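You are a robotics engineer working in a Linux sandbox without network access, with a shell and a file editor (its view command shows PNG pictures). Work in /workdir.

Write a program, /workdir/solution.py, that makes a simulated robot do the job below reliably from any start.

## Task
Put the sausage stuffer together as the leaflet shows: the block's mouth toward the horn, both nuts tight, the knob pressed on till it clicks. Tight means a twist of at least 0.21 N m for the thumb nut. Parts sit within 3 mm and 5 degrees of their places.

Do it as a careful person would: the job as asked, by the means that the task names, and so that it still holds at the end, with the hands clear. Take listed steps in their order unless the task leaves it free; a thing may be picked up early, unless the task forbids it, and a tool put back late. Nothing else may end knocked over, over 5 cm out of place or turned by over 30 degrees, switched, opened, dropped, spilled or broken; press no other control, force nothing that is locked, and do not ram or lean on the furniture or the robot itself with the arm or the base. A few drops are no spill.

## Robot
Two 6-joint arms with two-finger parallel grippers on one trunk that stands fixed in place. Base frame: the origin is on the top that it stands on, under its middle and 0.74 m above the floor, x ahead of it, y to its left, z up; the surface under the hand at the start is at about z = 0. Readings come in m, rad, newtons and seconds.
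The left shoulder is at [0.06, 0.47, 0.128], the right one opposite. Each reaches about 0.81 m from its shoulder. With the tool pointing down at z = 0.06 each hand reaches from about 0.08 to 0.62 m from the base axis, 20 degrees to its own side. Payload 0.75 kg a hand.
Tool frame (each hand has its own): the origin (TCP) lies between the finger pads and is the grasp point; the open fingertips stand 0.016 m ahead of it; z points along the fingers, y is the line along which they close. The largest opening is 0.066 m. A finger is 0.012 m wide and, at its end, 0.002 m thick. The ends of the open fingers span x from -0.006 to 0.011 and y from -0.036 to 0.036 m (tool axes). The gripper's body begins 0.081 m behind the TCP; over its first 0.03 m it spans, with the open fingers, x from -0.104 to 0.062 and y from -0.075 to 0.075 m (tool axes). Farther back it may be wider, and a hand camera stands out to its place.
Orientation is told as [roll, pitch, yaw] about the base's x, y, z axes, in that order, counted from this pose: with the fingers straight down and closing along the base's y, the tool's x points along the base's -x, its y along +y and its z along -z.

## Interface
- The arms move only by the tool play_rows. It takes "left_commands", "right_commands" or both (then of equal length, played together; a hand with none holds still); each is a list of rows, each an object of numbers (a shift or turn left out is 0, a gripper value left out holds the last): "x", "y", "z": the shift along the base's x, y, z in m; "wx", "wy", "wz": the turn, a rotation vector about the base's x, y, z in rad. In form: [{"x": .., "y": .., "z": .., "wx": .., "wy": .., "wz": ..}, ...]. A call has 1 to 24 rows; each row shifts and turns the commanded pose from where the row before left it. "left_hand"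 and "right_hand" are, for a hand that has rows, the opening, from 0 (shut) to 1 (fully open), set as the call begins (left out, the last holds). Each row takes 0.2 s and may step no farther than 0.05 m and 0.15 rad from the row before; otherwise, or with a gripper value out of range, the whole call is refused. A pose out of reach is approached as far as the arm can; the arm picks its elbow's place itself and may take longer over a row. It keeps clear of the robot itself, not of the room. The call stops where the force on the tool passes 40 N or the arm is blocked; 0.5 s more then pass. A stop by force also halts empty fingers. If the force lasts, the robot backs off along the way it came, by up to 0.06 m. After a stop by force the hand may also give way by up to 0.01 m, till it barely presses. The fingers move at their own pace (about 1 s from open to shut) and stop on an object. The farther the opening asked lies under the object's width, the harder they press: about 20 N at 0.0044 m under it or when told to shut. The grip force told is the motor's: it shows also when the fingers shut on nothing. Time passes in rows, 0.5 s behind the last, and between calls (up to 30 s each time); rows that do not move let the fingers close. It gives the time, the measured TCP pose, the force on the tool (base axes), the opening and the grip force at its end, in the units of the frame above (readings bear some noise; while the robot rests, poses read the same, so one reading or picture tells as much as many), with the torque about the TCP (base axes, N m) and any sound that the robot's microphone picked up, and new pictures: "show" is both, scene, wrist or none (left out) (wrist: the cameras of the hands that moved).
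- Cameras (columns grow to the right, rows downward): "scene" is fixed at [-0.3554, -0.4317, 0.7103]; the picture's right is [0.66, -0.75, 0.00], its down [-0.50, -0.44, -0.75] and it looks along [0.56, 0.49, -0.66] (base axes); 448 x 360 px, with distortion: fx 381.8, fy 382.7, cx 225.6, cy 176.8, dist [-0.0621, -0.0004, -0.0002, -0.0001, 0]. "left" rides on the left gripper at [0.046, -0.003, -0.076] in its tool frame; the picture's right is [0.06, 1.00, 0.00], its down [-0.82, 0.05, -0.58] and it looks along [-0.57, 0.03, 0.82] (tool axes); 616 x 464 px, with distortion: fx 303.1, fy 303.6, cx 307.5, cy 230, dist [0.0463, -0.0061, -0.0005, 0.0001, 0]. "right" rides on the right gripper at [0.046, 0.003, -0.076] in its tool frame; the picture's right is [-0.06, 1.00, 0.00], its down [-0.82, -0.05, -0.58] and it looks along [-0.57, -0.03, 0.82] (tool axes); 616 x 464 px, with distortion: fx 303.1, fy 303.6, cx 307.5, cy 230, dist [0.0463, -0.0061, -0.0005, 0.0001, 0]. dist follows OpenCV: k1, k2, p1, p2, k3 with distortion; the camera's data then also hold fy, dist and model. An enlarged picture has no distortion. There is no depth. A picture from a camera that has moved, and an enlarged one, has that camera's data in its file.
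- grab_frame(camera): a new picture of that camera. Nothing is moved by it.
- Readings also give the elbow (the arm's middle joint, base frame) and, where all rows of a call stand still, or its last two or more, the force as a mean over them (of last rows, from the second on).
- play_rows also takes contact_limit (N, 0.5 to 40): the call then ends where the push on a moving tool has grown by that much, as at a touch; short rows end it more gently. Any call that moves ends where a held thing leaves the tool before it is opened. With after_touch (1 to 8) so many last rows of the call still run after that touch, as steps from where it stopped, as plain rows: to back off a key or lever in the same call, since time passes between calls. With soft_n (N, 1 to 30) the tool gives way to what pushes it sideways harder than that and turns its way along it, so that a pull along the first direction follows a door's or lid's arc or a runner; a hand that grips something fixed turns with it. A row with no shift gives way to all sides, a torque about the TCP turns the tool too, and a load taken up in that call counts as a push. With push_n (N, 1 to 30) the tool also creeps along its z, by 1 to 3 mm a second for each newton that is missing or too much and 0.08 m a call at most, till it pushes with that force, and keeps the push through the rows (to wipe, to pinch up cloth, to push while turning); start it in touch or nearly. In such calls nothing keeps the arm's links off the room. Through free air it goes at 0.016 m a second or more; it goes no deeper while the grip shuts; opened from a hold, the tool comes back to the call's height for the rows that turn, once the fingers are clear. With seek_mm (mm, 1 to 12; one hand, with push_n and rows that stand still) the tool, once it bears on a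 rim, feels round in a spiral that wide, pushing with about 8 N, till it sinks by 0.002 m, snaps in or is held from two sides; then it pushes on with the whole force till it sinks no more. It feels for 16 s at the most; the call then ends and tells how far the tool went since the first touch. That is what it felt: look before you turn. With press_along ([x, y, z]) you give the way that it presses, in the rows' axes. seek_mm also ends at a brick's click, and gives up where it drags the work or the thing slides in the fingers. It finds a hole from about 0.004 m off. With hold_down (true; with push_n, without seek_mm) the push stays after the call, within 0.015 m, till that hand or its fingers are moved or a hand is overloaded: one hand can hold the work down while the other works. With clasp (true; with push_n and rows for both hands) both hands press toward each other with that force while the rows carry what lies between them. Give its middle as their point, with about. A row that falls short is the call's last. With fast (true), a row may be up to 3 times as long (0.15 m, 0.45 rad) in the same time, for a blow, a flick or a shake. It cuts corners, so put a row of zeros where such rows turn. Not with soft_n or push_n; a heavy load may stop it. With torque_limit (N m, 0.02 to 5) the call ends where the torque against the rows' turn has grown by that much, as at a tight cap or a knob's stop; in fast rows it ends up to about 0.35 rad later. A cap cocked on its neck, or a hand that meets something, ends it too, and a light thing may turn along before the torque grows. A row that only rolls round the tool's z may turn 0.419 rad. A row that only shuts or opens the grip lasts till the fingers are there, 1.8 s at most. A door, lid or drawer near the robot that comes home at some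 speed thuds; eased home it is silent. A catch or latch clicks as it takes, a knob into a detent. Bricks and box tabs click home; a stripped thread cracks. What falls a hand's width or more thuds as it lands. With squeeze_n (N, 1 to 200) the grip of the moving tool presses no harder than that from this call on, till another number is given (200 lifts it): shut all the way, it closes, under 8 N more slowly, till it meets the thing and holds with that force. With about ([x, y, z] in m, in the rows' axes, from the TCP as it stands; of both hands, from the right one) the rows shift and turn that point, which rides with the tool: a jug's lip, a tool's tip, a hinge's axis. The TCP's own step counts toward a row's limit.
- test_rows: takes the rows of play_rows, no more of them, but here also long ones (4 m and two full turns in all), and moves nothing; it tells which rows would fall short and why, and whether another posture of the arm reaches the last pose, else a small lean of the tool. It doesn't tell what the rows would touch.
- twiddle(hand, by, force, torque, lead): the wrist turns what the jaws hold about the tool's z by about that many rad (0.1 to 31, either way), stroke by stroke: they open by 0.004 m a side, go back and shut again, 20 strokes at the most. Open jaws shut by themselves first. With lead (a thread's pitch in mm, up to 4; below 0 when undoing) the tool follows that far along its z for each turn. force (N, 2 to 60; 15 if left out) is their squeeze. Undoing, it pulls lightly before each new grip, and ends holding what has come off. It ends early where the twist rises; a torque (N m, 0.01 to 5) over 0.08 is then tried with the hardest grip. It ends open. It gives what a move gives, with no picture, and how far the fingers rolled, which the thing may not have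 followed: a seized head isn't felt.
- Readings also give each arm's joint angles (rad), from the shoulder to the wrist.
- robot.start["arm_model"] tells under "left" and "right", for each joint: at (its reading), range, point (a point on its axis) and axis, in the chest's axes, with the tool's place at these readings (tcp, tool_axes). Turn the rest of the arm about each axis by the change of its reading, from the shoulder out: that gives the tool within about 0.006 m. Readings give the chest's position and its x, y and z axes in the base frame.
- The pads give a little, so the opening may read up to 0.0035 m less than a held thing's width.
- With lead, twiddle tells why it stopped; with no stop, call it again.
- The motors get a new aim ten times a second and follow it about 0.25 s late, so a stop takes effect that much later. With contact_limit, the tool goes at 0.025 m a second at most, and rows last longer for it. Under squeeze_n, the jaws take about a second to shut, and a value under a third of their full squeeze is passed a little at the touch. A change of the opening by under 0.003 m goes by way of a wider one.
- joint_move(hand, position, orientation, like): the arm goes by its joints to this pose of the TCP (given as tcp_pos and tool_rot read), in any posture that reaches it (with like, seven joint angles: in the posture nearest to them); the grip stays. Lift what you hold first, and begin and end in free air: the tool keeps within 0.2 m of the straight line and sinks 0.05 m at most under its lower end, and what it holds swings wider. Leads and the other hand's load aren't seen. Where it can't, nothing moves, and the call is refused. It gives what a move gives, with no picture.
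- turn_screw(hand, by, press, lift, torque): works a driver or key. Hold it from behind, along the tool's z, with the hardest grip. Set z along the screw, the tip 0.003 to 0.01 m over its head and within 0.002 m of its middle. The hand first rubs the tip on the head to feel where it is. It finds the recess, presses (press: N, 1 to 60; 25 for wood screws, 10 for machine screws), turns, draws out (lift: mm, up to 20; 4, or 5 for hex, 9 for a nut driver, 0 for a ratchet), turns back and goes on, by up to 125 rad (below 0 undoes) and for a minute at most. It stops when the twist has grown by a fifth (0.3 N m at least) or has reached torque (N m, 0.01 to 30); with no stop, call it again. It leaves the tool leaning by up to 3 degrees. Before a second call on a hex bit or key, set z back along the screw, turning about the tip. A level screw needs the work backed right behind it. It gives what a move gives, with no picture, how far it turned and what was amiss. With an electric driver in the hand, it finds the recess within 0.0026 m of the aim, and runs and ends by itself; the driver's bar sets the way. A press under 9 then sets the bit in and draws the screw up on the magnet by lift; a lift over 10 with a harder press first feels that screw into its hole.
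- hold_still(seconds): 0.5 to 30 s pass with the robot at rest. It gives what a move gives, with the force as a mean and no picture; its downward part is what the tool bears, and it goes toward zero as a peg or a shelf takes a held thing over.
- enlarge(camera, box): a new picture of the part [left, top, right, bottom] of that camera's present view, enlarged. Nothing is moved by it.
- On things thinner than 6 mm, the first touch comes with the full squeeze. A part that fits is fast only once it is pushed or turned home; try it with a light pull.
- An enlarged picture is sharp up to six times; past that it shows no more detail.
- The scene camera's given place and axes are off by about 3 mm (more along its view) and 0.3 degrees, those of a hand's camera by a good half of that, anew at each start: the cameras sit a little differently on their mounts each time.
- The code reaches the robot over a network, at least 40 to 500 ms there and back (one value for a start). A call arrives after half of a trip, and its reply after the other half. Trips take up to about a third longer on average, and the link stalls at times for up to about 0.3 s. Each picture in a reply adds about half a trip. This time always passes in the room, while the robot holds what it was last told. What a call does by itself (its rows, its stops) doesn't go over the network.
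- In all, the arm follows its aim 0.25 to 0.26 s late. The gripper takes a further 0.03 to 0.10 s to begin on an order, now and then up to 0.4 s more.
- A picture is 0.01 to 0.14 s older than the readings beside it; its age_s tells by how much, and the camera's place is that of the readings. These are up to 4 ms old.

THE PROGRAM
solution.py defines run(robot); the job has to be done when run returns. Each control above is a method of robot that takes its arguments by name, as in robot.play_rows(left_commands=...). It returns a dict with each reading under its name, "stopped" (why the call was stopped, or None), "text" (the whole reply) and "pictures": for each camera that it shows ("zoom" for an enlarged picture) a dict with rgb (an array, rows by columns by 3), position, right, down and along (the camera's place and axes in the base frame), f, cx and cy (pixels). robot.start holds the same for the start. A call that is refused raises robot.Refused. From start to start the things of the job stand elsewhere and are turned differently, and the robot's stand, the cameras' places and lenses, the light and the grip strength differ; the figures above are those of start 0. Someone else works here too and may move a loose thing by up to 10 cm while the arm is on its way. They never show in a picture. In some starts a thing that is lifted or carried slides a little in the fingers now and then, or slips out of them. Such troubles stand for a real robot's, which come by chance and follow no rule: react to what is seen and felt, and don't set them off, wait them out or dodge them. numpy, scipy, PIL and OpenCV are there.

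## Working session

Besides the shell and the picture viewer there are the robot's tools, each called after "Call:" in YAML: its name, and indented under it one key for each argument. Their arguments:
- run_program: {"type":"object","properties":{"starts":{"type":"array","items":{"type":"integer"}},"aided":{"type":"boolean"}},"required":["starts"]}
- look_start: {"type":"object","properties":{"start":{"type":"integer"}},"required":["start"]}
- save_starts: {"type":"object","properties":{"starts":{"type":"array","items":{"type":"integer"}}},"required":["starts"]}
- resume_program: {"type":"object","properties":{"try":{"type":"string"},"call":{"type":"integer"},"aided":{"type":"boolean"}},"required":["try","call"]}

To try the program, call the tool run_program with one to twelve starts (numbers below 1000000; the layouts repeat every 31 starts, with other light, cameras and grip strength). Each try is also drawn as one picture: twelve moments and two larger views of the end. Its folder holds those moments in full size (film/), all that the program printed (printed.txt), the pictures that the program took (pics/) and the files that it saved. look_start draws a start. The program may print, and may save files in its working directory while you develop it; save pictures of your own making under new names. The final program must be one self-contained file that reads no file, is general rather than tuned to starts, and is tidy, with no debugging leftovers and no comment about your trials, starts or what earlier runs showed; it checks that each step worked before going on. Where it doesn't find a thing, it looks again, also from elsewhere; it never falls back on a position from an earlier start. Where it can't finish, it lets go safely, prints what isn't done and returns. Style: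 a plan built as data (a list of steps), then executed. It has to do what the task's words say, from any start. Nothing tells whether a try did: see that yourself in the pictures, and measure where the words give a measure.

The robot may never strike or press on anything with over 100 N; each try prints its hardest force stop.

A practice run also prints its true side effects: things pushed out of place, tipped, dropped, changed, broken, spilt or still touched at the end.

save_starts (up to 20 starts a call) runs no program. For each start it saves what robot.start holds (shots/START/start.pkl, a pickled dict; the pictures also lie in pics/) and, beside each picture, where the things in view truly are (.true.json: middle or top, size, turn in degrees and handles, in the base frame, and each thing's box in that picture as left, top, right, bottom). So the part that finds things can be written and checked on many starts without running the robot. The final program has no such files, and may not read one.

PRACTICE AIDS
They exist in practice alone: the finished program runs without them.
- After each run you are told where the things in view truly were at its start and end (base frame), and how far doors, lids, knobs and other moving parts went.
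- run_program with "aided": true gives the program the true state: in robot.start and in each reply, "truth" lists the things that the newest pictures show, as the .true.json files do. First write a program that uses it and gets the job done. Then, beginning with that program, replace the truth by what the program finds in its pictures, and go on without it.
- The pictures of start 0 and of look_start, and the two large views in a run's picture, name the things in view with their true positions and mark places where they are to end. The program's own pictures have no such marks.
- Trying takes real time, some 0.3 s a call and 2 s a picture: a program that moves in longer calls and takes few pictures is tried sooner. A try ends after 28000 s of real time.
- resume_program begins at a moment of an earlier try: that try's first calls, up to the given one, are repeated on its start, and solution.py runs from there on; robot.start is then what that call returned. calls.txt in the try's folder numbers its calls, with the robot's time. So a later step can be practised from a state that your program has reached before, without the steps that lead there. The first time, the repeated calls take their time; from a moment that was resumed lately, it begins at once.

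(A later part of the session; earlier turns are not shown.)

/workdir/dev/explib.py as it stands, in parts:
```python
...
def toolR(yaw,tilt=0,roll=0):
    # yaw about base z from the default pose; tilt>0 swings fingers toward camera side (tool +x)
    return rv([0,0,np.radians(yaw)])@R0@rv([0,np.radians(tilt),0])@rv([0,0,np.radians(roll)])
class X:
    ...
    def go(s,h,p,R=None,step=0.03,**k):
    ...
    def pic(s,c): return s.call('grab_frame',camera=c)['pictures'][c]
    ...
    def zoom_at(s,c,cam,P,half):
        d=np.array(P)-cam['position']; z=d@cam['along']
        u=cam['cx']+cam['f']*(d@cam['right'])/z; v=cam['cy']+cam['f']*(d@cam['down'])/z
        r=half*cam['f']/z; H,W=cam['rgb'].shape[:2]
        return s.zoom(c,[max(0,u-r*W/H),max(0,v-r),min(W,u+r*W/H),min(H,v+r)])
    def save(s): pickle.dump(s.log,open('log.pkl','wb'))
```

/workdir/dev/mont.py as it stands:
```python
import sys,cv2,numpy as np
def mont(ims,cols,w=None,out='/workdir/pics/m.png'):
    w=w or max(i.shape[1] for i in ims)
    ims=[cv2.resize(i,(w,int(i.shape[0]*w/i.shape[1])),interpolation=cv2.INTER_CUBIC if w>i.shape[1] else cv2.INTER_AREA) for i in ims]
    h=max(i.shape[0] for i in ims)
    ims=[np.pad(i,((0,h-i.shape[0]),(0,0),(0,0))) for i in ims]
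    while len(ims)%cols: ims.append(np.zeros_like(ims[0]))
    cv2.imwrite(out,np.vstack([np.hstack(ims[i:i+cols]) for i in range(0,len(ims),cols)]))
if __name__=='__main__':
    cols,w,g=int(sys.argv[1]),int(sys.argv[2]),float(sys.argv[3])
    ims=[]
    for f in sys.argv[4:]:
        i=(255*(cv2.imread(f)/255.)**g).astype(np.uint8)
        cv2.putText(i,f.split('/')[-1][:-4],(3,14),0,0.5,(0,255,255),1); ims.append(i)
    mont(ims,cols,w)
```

View /workdir/pics/m.png

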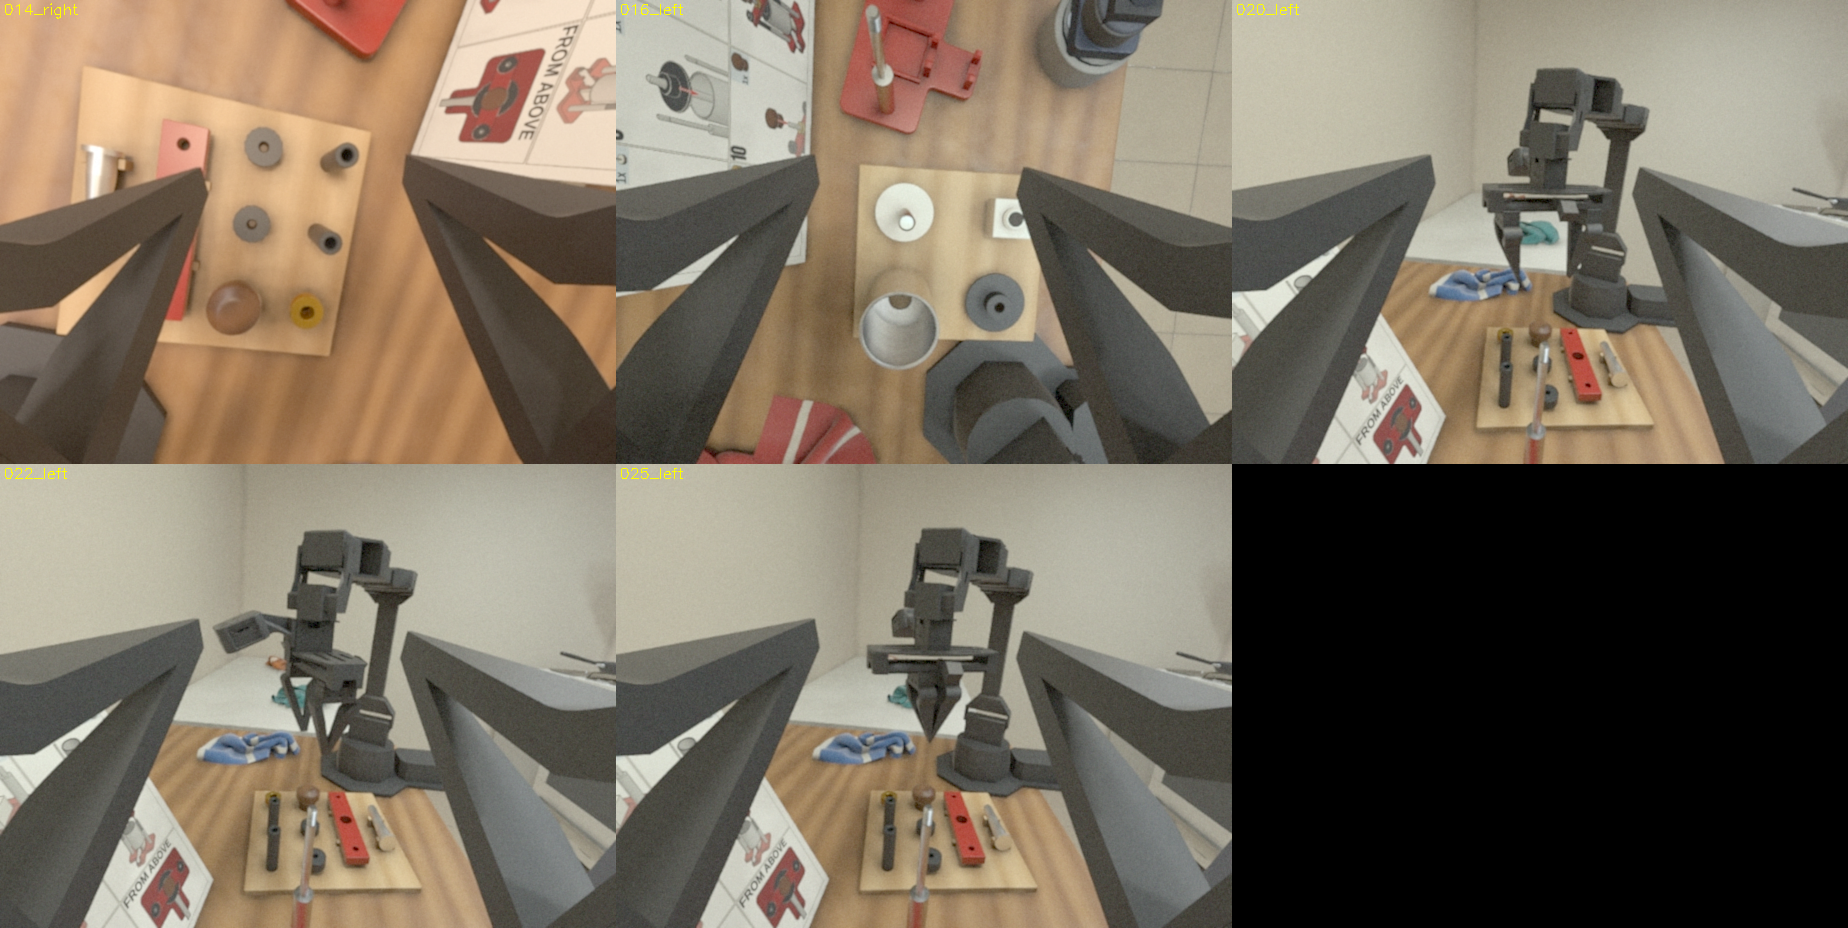

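```bash
cd /workdir; cat > dev/e2.py <<'E'
def run(robot):
    x=X(robot); sc=robot.start['pictures']['scene']
    T={}
    for o in robot.start['truth']:
        n=o['name']
        if n in T: n+='2'
        T[n]=np.array(o['centre'])
    B=T['stuffer base']
    try:
        x.go('left',[0.25,0.36,0.33],toolR(0))
        x.go('right',[0.28,-0.4,0.33],toolR(0))
        x.pic('scene')
        x.zoom_at('scene',sc,[B[0],B[1],0.02],0.075)
        x.zoom_at('scene',sc,[B[0]+0.02,B[1],0.16],0.075)
        x.zoom_at('scene',sc,[B[0]+0.01,B[1],0.09],0.14)
        x.zoom_at('scene',sc,T['cross bar']+[0.03,0,0],0.13)
        x.zoom_at('scene',sc,[0.14,0.27,0.06],0.14)
        # left views
        x.go('left',[0.14,0.25,0.26],toolR(90,31)); c=x.pic('left')
        for n,h in (('outlet block',.04),('barrel lid',.05),('stuffer barrel',.06),('plunger',.06)): x.zoom_at('left',c,T[n],h)
        x.go('left',[0.2,0.31,0.2],toolR(90,31)); c=x.pic('left')
        x.zoom_at('left',c,T['stuffer barrel'],0.06)
        x.go('left',[0.2,0.31,0.27],toolR(90,31))
        x.go('left',[B[0]+0.0,B[1]+0.0,0.22],toolR(90,31)); c=x.pic('left')
        x.zoom_at('left',c,[B[0],B[1],0.012],0.06)
        x.go('left',[B[0],B[1]+0.06,0.26],toolR(90,31))
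        x.go('left',[0.16,0.14,0.27],toolR(-70,0)); c=x.pic('left')
        x.zoom_at('left',c,[B[0],B[1],0.012],0.06)
        x.go('left',[0.1,0.15,0.27],toolR(60,0)); c=x.pic('left')
        x.go('left',[0.09,0.14,0.13],toolR(60,0)); c=x.pic('left')
        for n,h in (('outlet block',.04),('barrel lid',.05)): x.zoom_at('left',c,T[n],h)
        x.zoom_at('left',c,T['plunger']-[0,0,0.08],0.045)
        x.go('left',[0.1,0.15,0.3],toolR(60,0))
        x.go('left',[0.25,0.36,0.33],toolR(0))
        # right views
        F=T['cross bar']
        x.go('right',[0.2,-0.24,0.2],toolR(-90,31))
        x.go('right',[F[0]+0.09,F[1],0.1],toolR(-90,31)); c=x.pic('right')
        for n,h in (('spacer sleeve2',.03),('thumb nut2',.022),('guide bush',.022),('palm knob',.03)): x.zoom_at('right',c,T[n],h)
        x.go('right',[F[0]-0.025,F[1],0.1],toolR(-90,31)); c=x.pic('right')
        for n,h in (('cross bar',.09),('stuffing horn',.05)): x.zoom_at('right',c,T[n],h)
        x.go('right',[0.2,-0.24,0.2],toolR(-90,31))
        x.go('right',[0.16,-0.15,0.2],toolR(70,0)); c=x.pic('right')
        x.go('right',[0.12,-0.14,0.08],toolR(70,-20)); c=x.pic('right')
        x.zoom_at('right',c,[B[0]-0.015,B[1],0.02],0.05)
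        x.zoom_at('right',c,T['outlet block'],0.04)
        x.go('right',[0.12,-0.2,0.2],toolR(70,0))
        x.go('right',[0.1,-0.25,0.2],toolR(0,0)); c=x.pic('right')
        x.go('right',[0.09,-0.26,0.06],toolR(0,-45)); c=x.pic('right')
        for n,h in (('thumb nut2',.022),('palm knob',.035),('guide bush',.022)): x.zoom_at('right',c,T[n],h)
        x.go('right',[0.1,-0.25,0.2],toolR(0,0))
    finally: x.save()
E
cat dev/explib.py dev/e2.py > solution.py
```

```text
(no output)
```

Call:
run_program:
  starts: [6,10]
  aided: true

```text
start 6: the program ran to its end; ended at 84 s after 61 calls; force stops 0; side effects: none; picture: runs/004_start6/film.png
truly, at the start (base frame, m): stuffer base middle [0.196, 0.043, 0.1], turned -81.0 degrees; outlet block middle [0.075, 0.215, 0.031], turned 0.0 degrees; stuffing horn middle [0.064, -0.233, 0.027], turned 4.0 degrees; stuffer barrel middle [0.202, 0.325, 0.06], turned -90.0 degrees; plunger middle [0.202, 0.215, 0.098], turned -90.0 degrees; barrel lid middle [0.08, 0.325, 0.023], turned -90.0 degrees; spacer sleeve middle [0.236, -0.152, 0.04], turned -86.0 degrees; spacer sleeve middle [0.24, -0.217, 0.04], turned -86.0 degrees; cross bar middle [0.12, -0.235, 0.024], turned -86.0 degrees; guide bush middle [0.245, -0.287, 0.021], turned -86.0 degrees; thumb nut middle [0.176, -0.156, 0.019], turned 94.0 degrees; thumb nut middle [0.18, -0.221, 0.019], turned 94.0 degrees; palm knob middle [0.182, -0.291, 0.031], turned 94.0 degrees; sausage stuffer leaflet middle [0.413, 0.033, 0.133], turned -92.0 degrees; fittings board middle [0.156, -0.233, 0.014], turned -86.0 degrees; blue dish cloth middle [0.331, -0.522, 0.019], its own corners [[0.221, -0.568, 0.006], [0.315, -0.485, 0.001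], [0.454, -0.451, 0.001], [0.329, -0.577, 0.001]], 34% lying open
truly, at the end (base frame, m): stuffer base middle [0.196, 0.043, 0.1], turned -81.0 degrees; outlet block middle [0.075, 0.215, 0.031], turned 0.0 degrees; stuffing horn middle [0.064, -0.233, 0.027], turned 4.0 degrees; stuffer barrel middle [0.202, 0.325, 0.06], turned -90.0 degrees; plunger middle [0.202, 0.215, 0.098], turned -90.0 degrees; barrel lid middle [0.08, 0.325, 0.023], turned -90.0 degrees; spacer sleeve middle [0.236, -0.152, 0.04], turned -86.0 degrees; spacer sleeve middle [0.24, -0.217, 0.04], turned -86.0 degrees; cross bar middle [0.12, -0.235, 0.024], turned -86.0 degrees; guide bush middle [0.245, -0.287, 0.021], turned -86.0 degrees; thumb nut middle [0.176, -0.156, 0.019], turned 94.0 degrees; thumb nut middle [0.18, -0.221, 0.019], turned 94.0 degrees; palm knob middle [0.182, -0.291, 0.031], turned 94.0 degrees; fittings board middle [0.156, -0.233, 0.014], turned -86.0 degrees; barrel board middle [0.14, 0.27, 0.005], turned -90.0 degrees; red napkin middle [0.351, 0.559, 0.013], its own corners [[0.419, 0.543, 0.001], [0.426, 0.624, 0.011], [0.25, 0.539, 0.001], [0.358, 0.46, 0.002]], 35% lying open

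start 10: the program ran to its end; ended at 61 s after 61 calls; force stops 0; side effects: none; picture: runs/004_start10/film.png
truly, at the start (base frame, m): stuffer base middle [0.191, 0.004, 0.1], turned -72.0 degrees; outlet block middle [0.075, 0.215, 0.031], turned 0.0 degrees; stuffing horn middle [0.063, -0.228, 0.027], turned 2.0 degrees; stuffer barrel middle [0.202, 0.325, 0.06], turned -90.0 degrees; plunger middle [0.202, 0.215, 0.098], turned -90.0 degrees; barrel lid middle [0.08, 0.325, 0.023], turned -90.0 degrees; spacer sleeve middle [0.238, -0.154, 0.04], turned -88.0 degrees; spacer sleeve middle [0.24, -0.219, 0.04], turned -88.0 degrees; cross bar middle [0.119, -0.233, 0.024], turned -88.0 degrees; guide bush middle [0.242, -0.289, 0.021], turned -88.0 degrees; thumb nut middle [0.178, -0.156, 0.019], turned 92.0 degrees; thumb nut middle [0.18, -0.221, 0.019], turned 92.0 degrees; palm knob middle [0.179, -0.291, 0.031], turned 92.0 degrees; sausage stuffer leaflet middle [0.409, 0.002, 0.133], turned -88.0 degrees; fittings board middle [0.155, -0.232, 0.014], turned -88.0 degrees; blue dish cloth middle [0.331, -0.522, 0.019], its own corners [[0.221, -0.568, 0.006], [0.315, -0.485, 0.001], [0.454, -0.451, 0.001], [0.329, -0.577, 0.001]], 34% lying open
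truly, at the end (base frame, m): stuffer base middle [0.191, 0.004, 0.1], turned -72.0 degrees; outlet block middle [0.075, 0.215, 0.031], turned 0.0 degrees; stuffing horn middle [0.063, -0.228, 0.027], turned 2.0 degrees; stuffer barrel middle [0.202, 0.325, 0.06], turned -90.0 degrees; plunger middle [0.202, 0.215, 0.098], turned -90.0 degrees; barrel lid middle [0.08, 0.325, 0.023], turned -90.0 degrees; spacer sleeve middle [0.238, -0.154, 0.04], turned -88.0 degrees; spacer sleeve middle [0.24, -0.219, 0.04], turned -88.0 degrees; cross bar middle [0.119, -0.233, 0.024], turned -88.0 degrees; guide bush middle [0.242, -0.289, 0.021], turned -88.0 degrees; thumb nut middle [0.178, -0.156, 0.019], turned 92.0 degrees; thumb nut middle [0.18, -0.221, 0.019], turned 92.0 degrees; palm knob middle [0.179, -0.291, 0.031], turned 92.0 degrees; fittings board middle [0.155, -0.232, 0.014], turned -88.0 degrees; barrel board middle [0.14, 0.27, 0.005], turned -90.0 degrees; red napkin middle [0.351, 0.559, 0.013], its own corners [[0.419, 0.543, 0.001], [0.426, 0.624, 0.011], [0.25, 0.539, 0.001], [0.358, 0.46, 0.002]], 35% lying open
```

```bash
cd /workdir; ls runs/004_start6/pics/*.png | xargs -n1 basename | tr '\n' ' '; F=($(ls runs/004_start6/pics/*.png)); python3 dev/mont.py 2 896 0.7 ${F[@]:4:2}; cp pics/m.png pics/m1.png;  python3 dev/mont.py 4 480 0.7 ${F[@]:10:16}
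```

```text
000_left.png 000_right.png 000_scene.png 004_scene.png 005_zoom.png 006_zoom.png 007_zoom.png 008_zoom.png 009_zoom.png 012_left.png 013_zoom.png 014_zoom.png 015_zoom.png 016_zoom.png 019_left.png 020_zoom.png 024_left.png 025_zoom.png 029_left.png 030_zoom.png 033_left.png 035_left.png 036_zoom.png 037_zoom.png 038_zoom.png 046_right.png 047_zoom.png 048_zoom.png 049_zoom.png 050_zoom.png 053_right.png 054_zoom.png 055_zoom.png 059_right.png 061_right.png 062_zoom.png 063_zoom.png 067_right.png 070_right.png 071_zoom.png 072_zoom.png 073_zoom.png 
```

View /workdir/pics/m1.png

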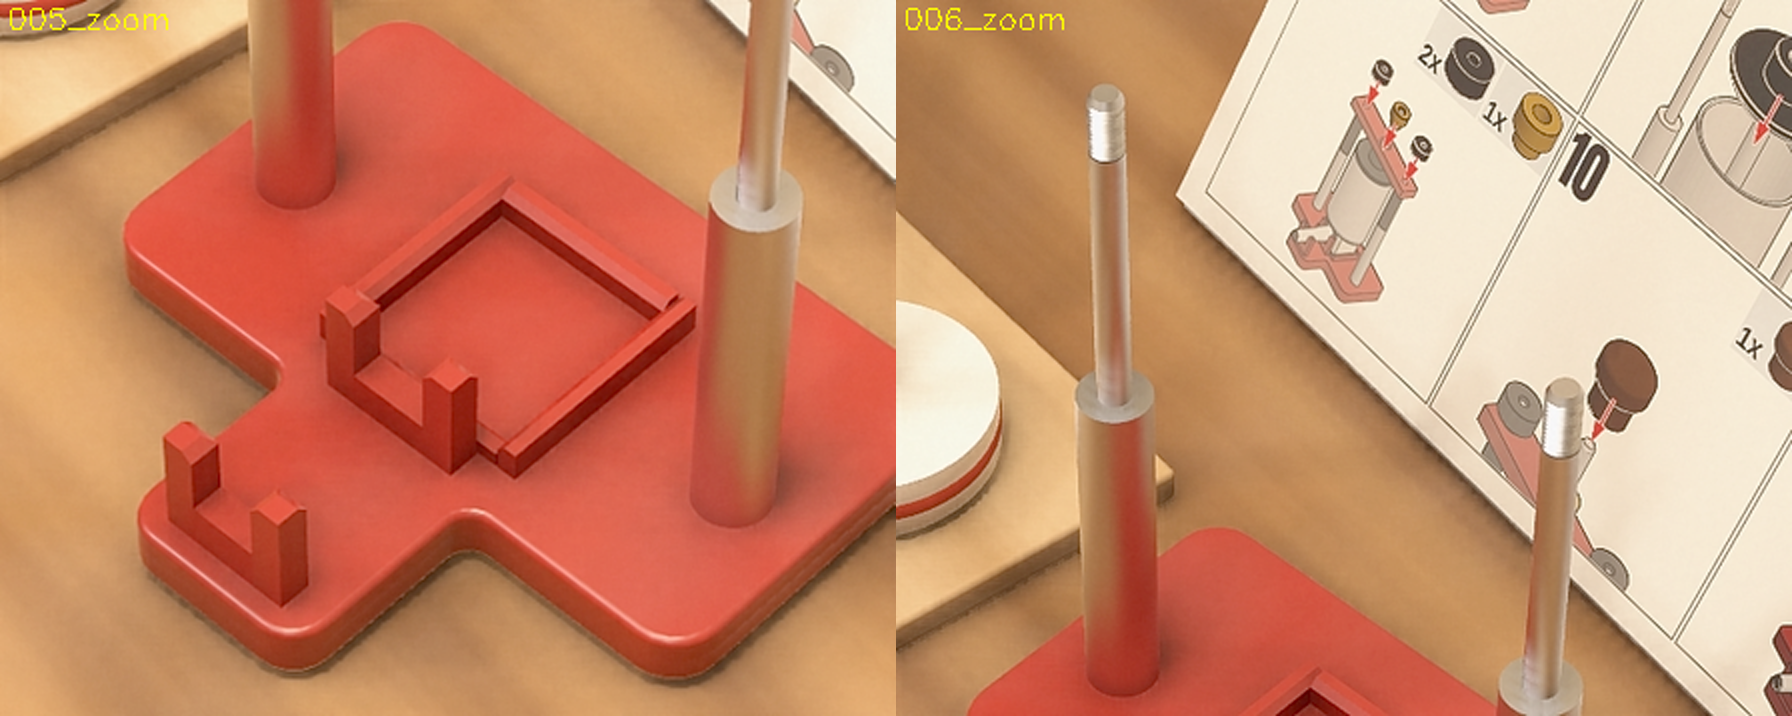

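View /workdir/pics/m.png

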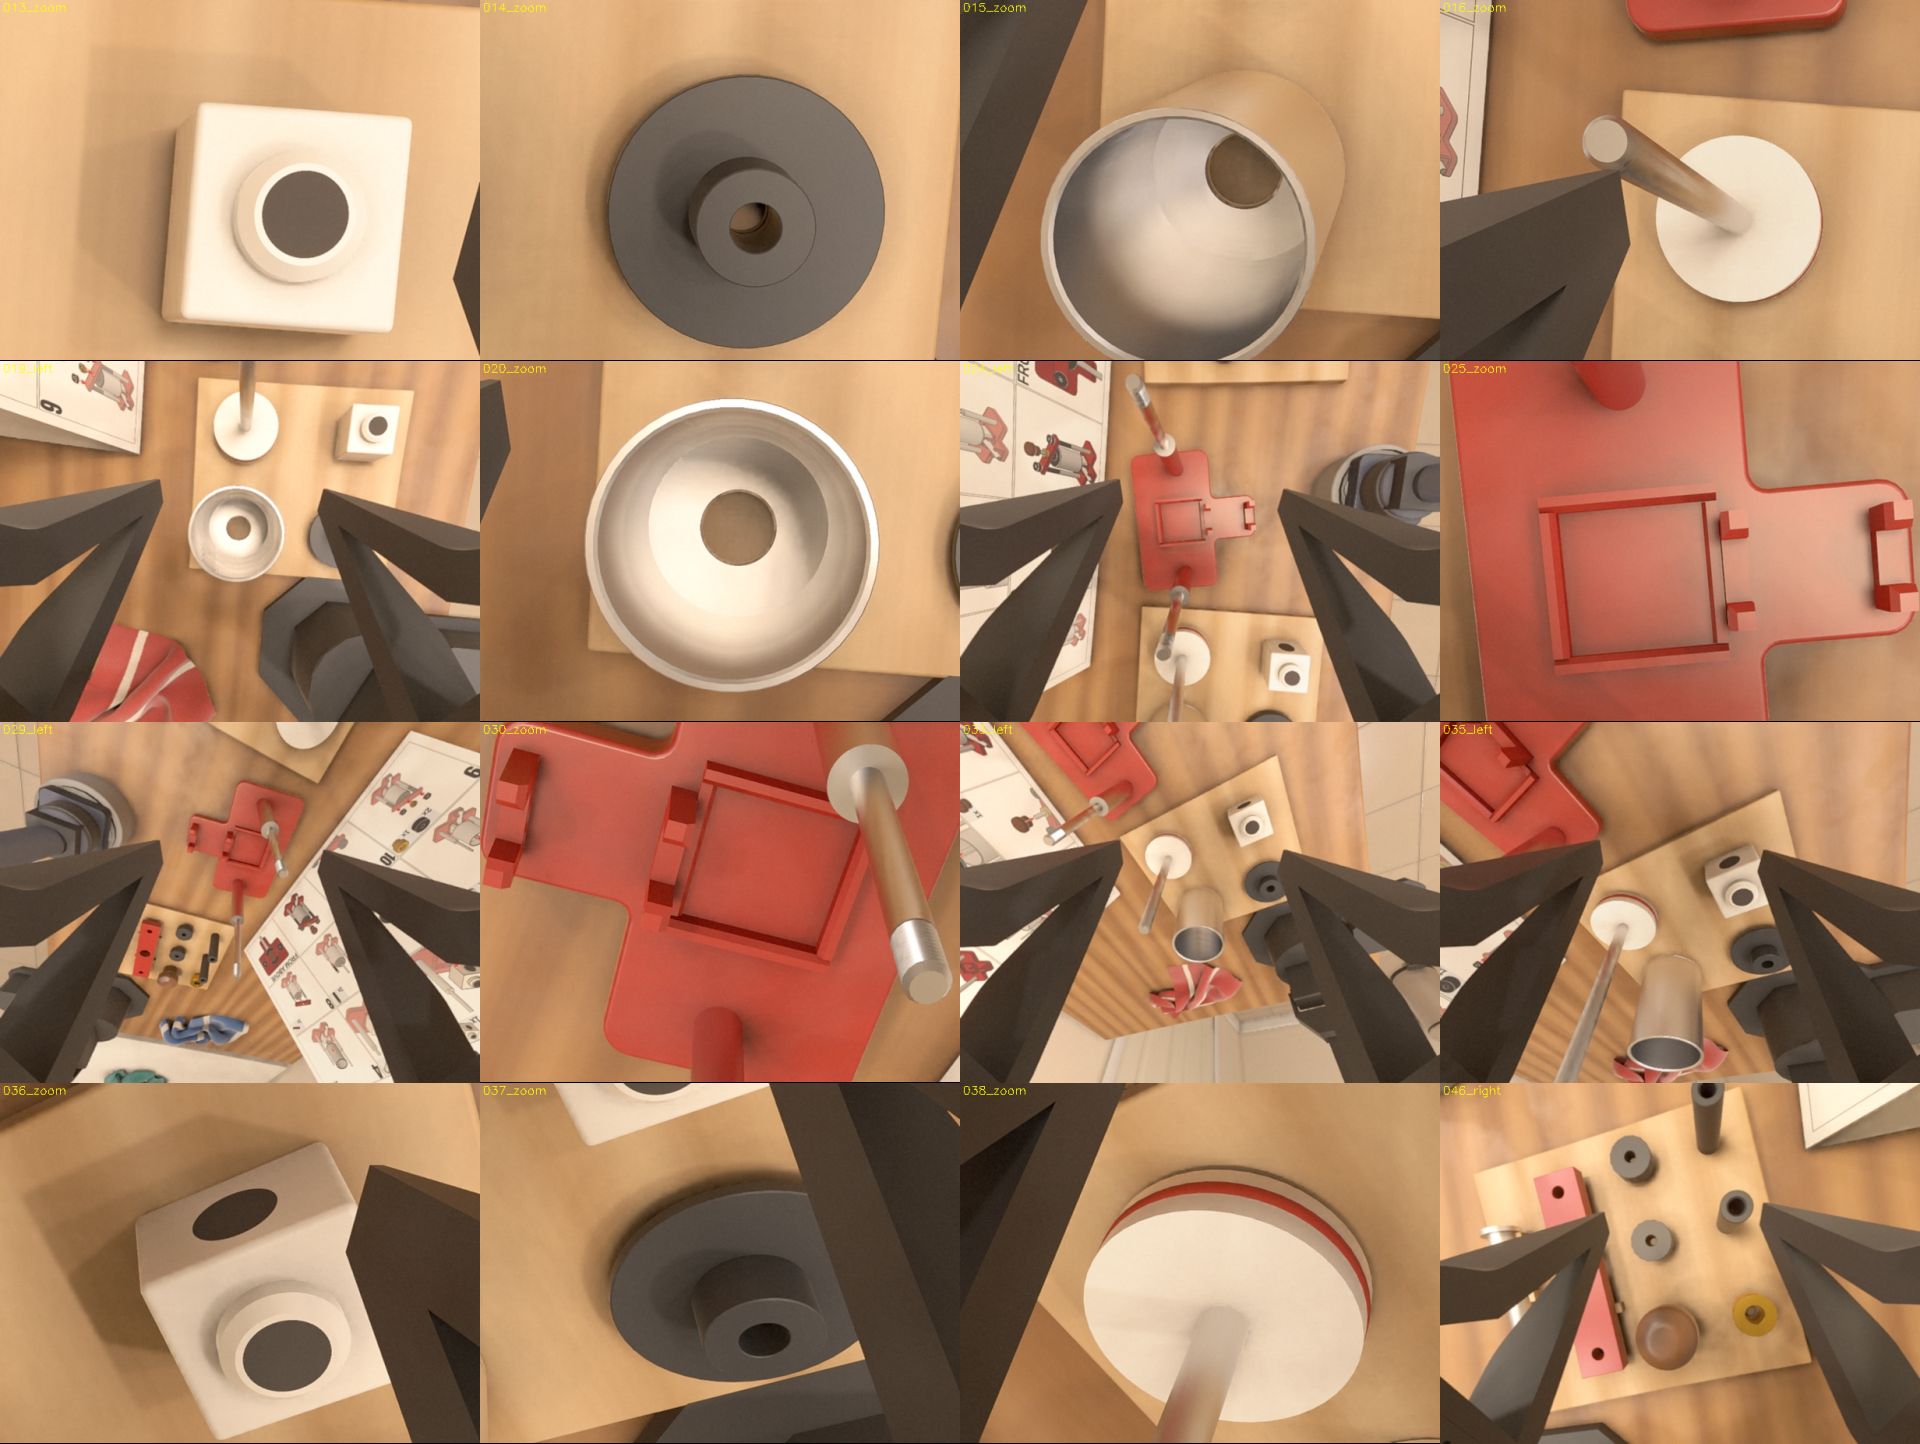

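```bash
cd /workdir; F=($(ls runs/004_start6/pics/*.png)); python3 dev/mont.py 4 480 0.7 ${F[@]:26:16}; cat runs/004_start6/pics/071_zoom.json; python3 -c "
import cv2;print(cv2.imread('runs/004_start6/pics/071_zoom.png').shape)"
```

```text
{"position": [0.002, -0.2576, 0.0833], "right": [0.0401, 0.9979, 0.0516], "down": [0.1611, -0.0575, 0.9852], "along": [0.9861, -0.0312, -0.163], "f": 1956.1, "cx": -112.0, "cy": 621.5, "age_s": 0.014}(462, 616, 3)
```

View /workdir/pics/m.png

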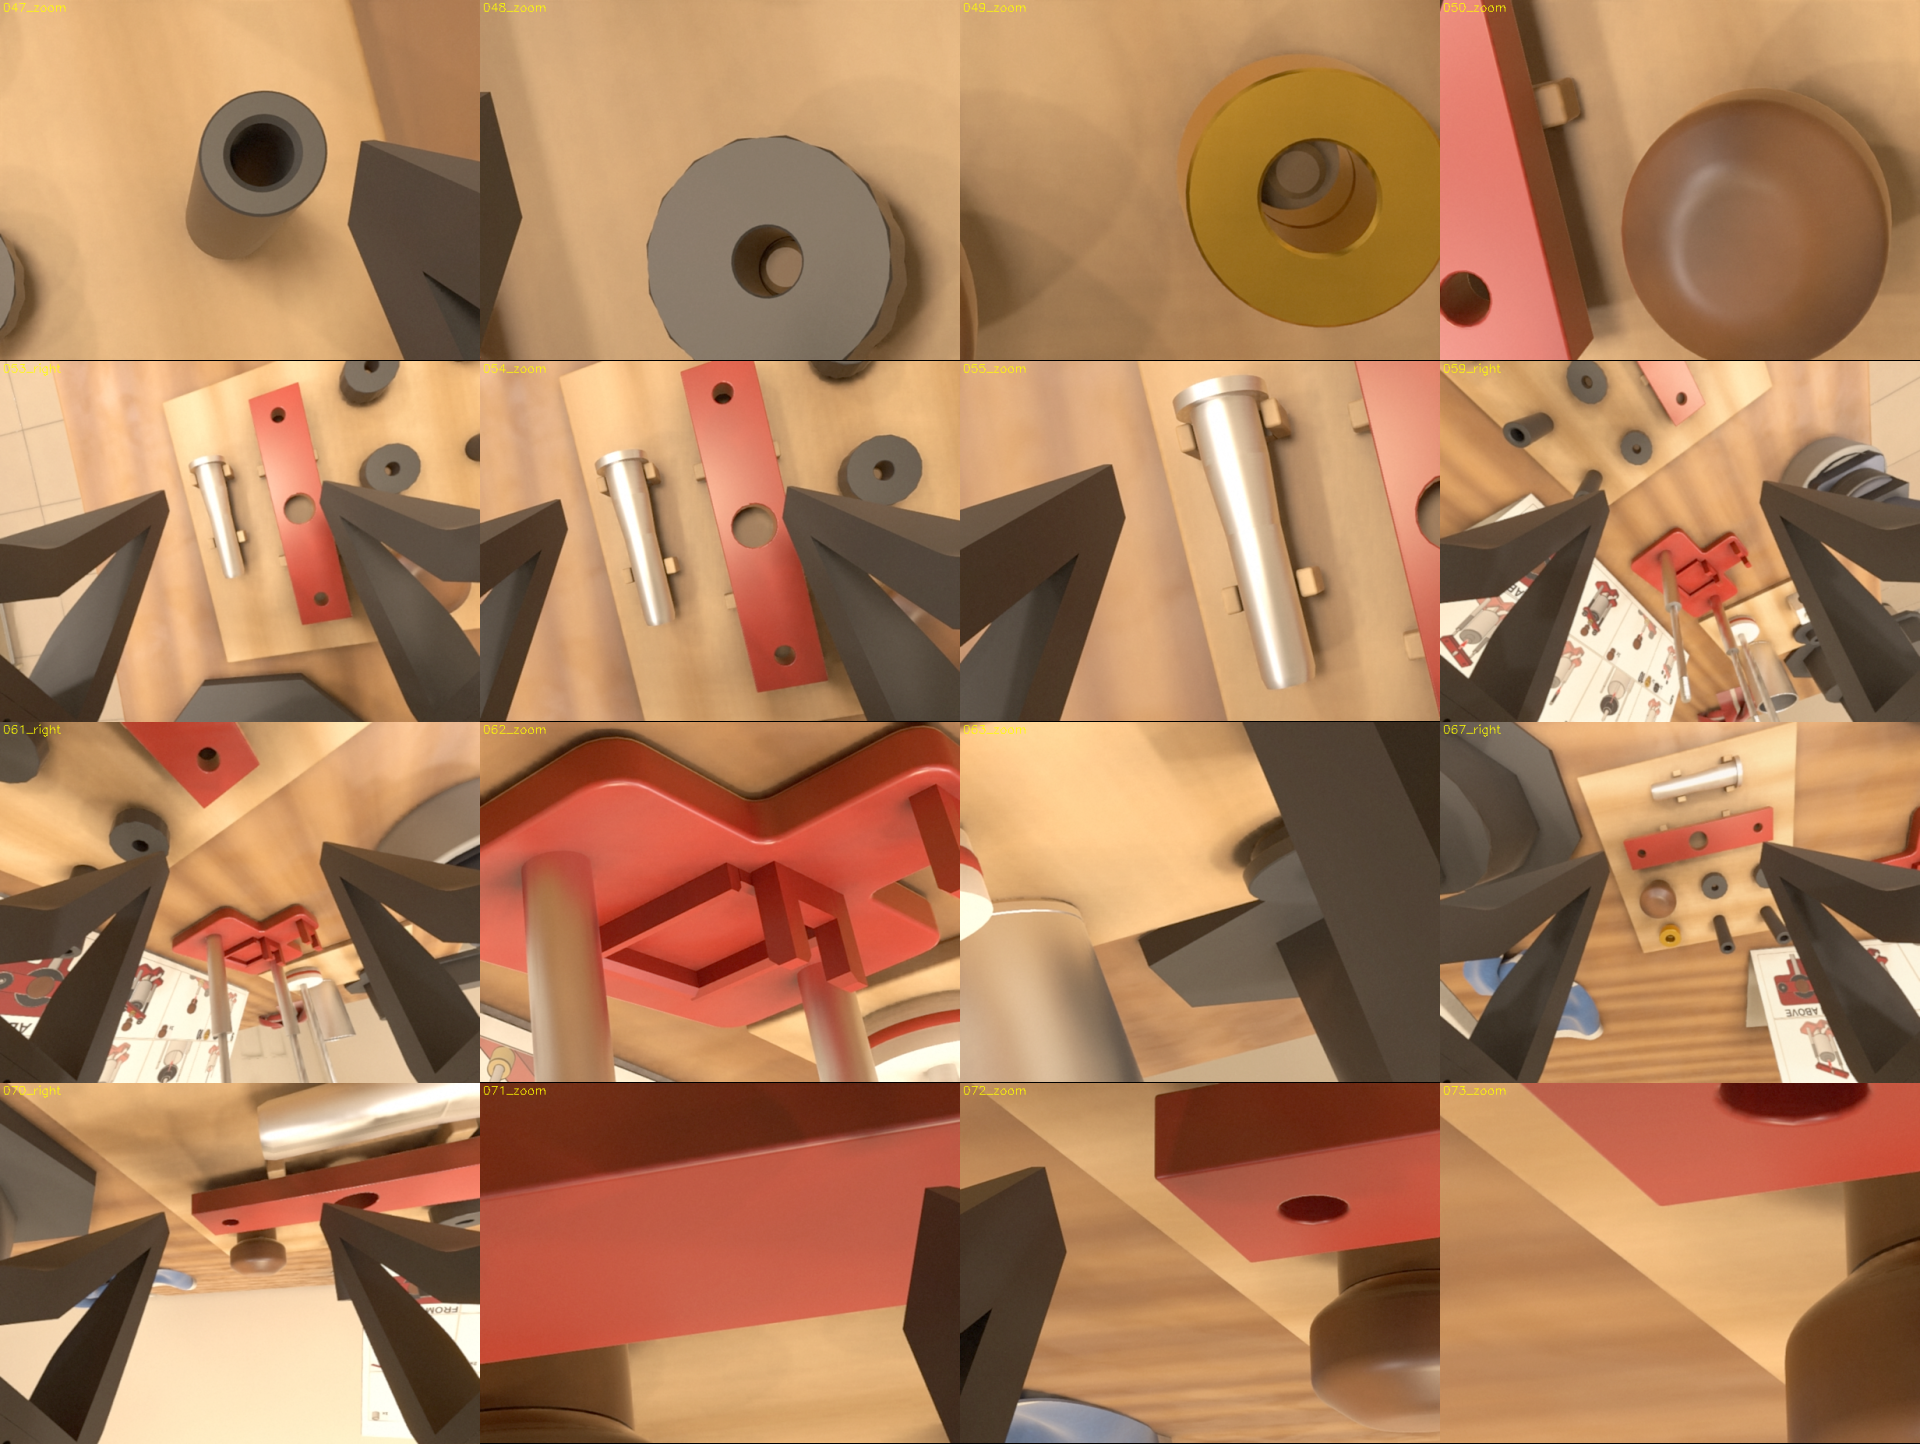

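```bash
cd /workdir; cat > dev/m0.py <<'E'
import json,numpy as np
def cam(n): 
    d=json.load(open(f'runs/004_start6/pics/{n}.json')); return {k:np.array(v) for k,v in d.items()}
def ray(c,u,v): return c['along']+c['right']*(u-c['cx'])/c['f']+c['down']*(v-c['cy'])/c['f']
def bp(c,u,v,z):
    r=ray(c,u,v); p=c['position']*1000; return p+r*(z-p[2])/r[2]
def hz(c,u,v,xy):
    r=ray(c,u,v); p=c['position']*1000; t=(xy-p[:2])@r[:2]/(r[:2]@r[:2]); return p[2]+t*r[2]
c=cam('005_zoom'); c2=cam('006_zoom')
a=bp(c,296/2,183/2,12); b=bp(c,734/2,497/2,12); o=(a+b)/2; ex=(b-a)/np.linalg.norm(b-a); ey=np.cross([0,0,1],ex)
print(a,b,np.linalg.norm(b-a),np.degrees(np.arctan2(ex[1],ex[0])))
L=lambda p:np.round([(p-o)@ex,(p-o)@ey,p[2]],1)
print('centre',L(np.array([196,43,0])))
for n,(u,v),(u2,v2) in [('pocket fr',(515,478),(516,458)),('pocket br',(693,328),(695,308)),('cr1 fr',(452,473),(449,397)),('cr1 br',(476,452),(476,377)),('cr1 fl',(329,383),(326,292)),('cr2 fr',(283,606),(278,530)),('cr2 br',(307,586),(305,510)),('cr2 fl',(169,519),(164,437))]:
    p=bp(c,u/2,v/2,12); print(n,L(p),hz(c,u2/2,v2/2,p[:2]))
print('shoulder',hz(c2,(1114-896)/2,396/2,a[:2]),'top',hz(c2,(1105-896)/2,94/2,a[:2]))
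for u,v in[(200,310),(200,460),(200,570),(400,565),(560,565),(800,560),(560,122),(190,165)]: print(L(bp(c,u/2,v/2,12)))
E
python3 dev/m0.py; python3 dev/mont.py 2 900 0.7 runs/004_start10/pics/025_zoom.png runs/004_start10/pics/008_zoom.png
```

```text
[204.31159489 109.99181409  12.        ] [224.36155489 -15.83334675  12.        ] 127.41260533073796 -80.94616347460695
centre [  1.1 -18.8   0. ]
pocket fr [ 27.1 -27.6  12. ] 18.75033860389783
pocket br [27.3 28.7 12. ] 18.674719353350724
cr1 fr [ 16.6 -35.7  12. ] 37.2423843324533
cr1 br [ 16.5 -28.1  12. ] 36.875290984105845
cr1 fl [-19.  -35.9  12. ] 41.90317983496686
cr2 fr [ 15.1 -84.6  12. ] 37.59786871687038
cr2 br [ 15.1 -77.6  12. ] 37.515964445935765
cr2 fl [-17.8 -84.8  12. ] 39.30525195389873
shoulder 106.38371369609683 top 195.17728170903183
[-53.2 -40.3  12. ]
[-24.2 -69.4  12. ]
[ -3.8 -89.8  12. ]
[ 25.3 -60.6  12. ]
[ 49.2 -38.   12. ]
[84.4 -3.1 12. ]
[-33.6  53.3  12. ]
[-84.4 -12.3  12. ][ WARN:0@0.008] global loadsave.cpp:275 findDecoder imread_('runs/004_start10/pics/025_zoom.png'): can't open/read file: check file path/integrity
Traceback (most recent call last):
  File "/workdir/dev/mont.py", line 13, in <module>
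    i=(255*(cv2.imread(f)/255.)**g).astype(np.uint8)
            ~~~~~~~~~~~~~^~~~~
TypeError: unsupported operand type(s) for /: 'NoneType' and 'float'
```

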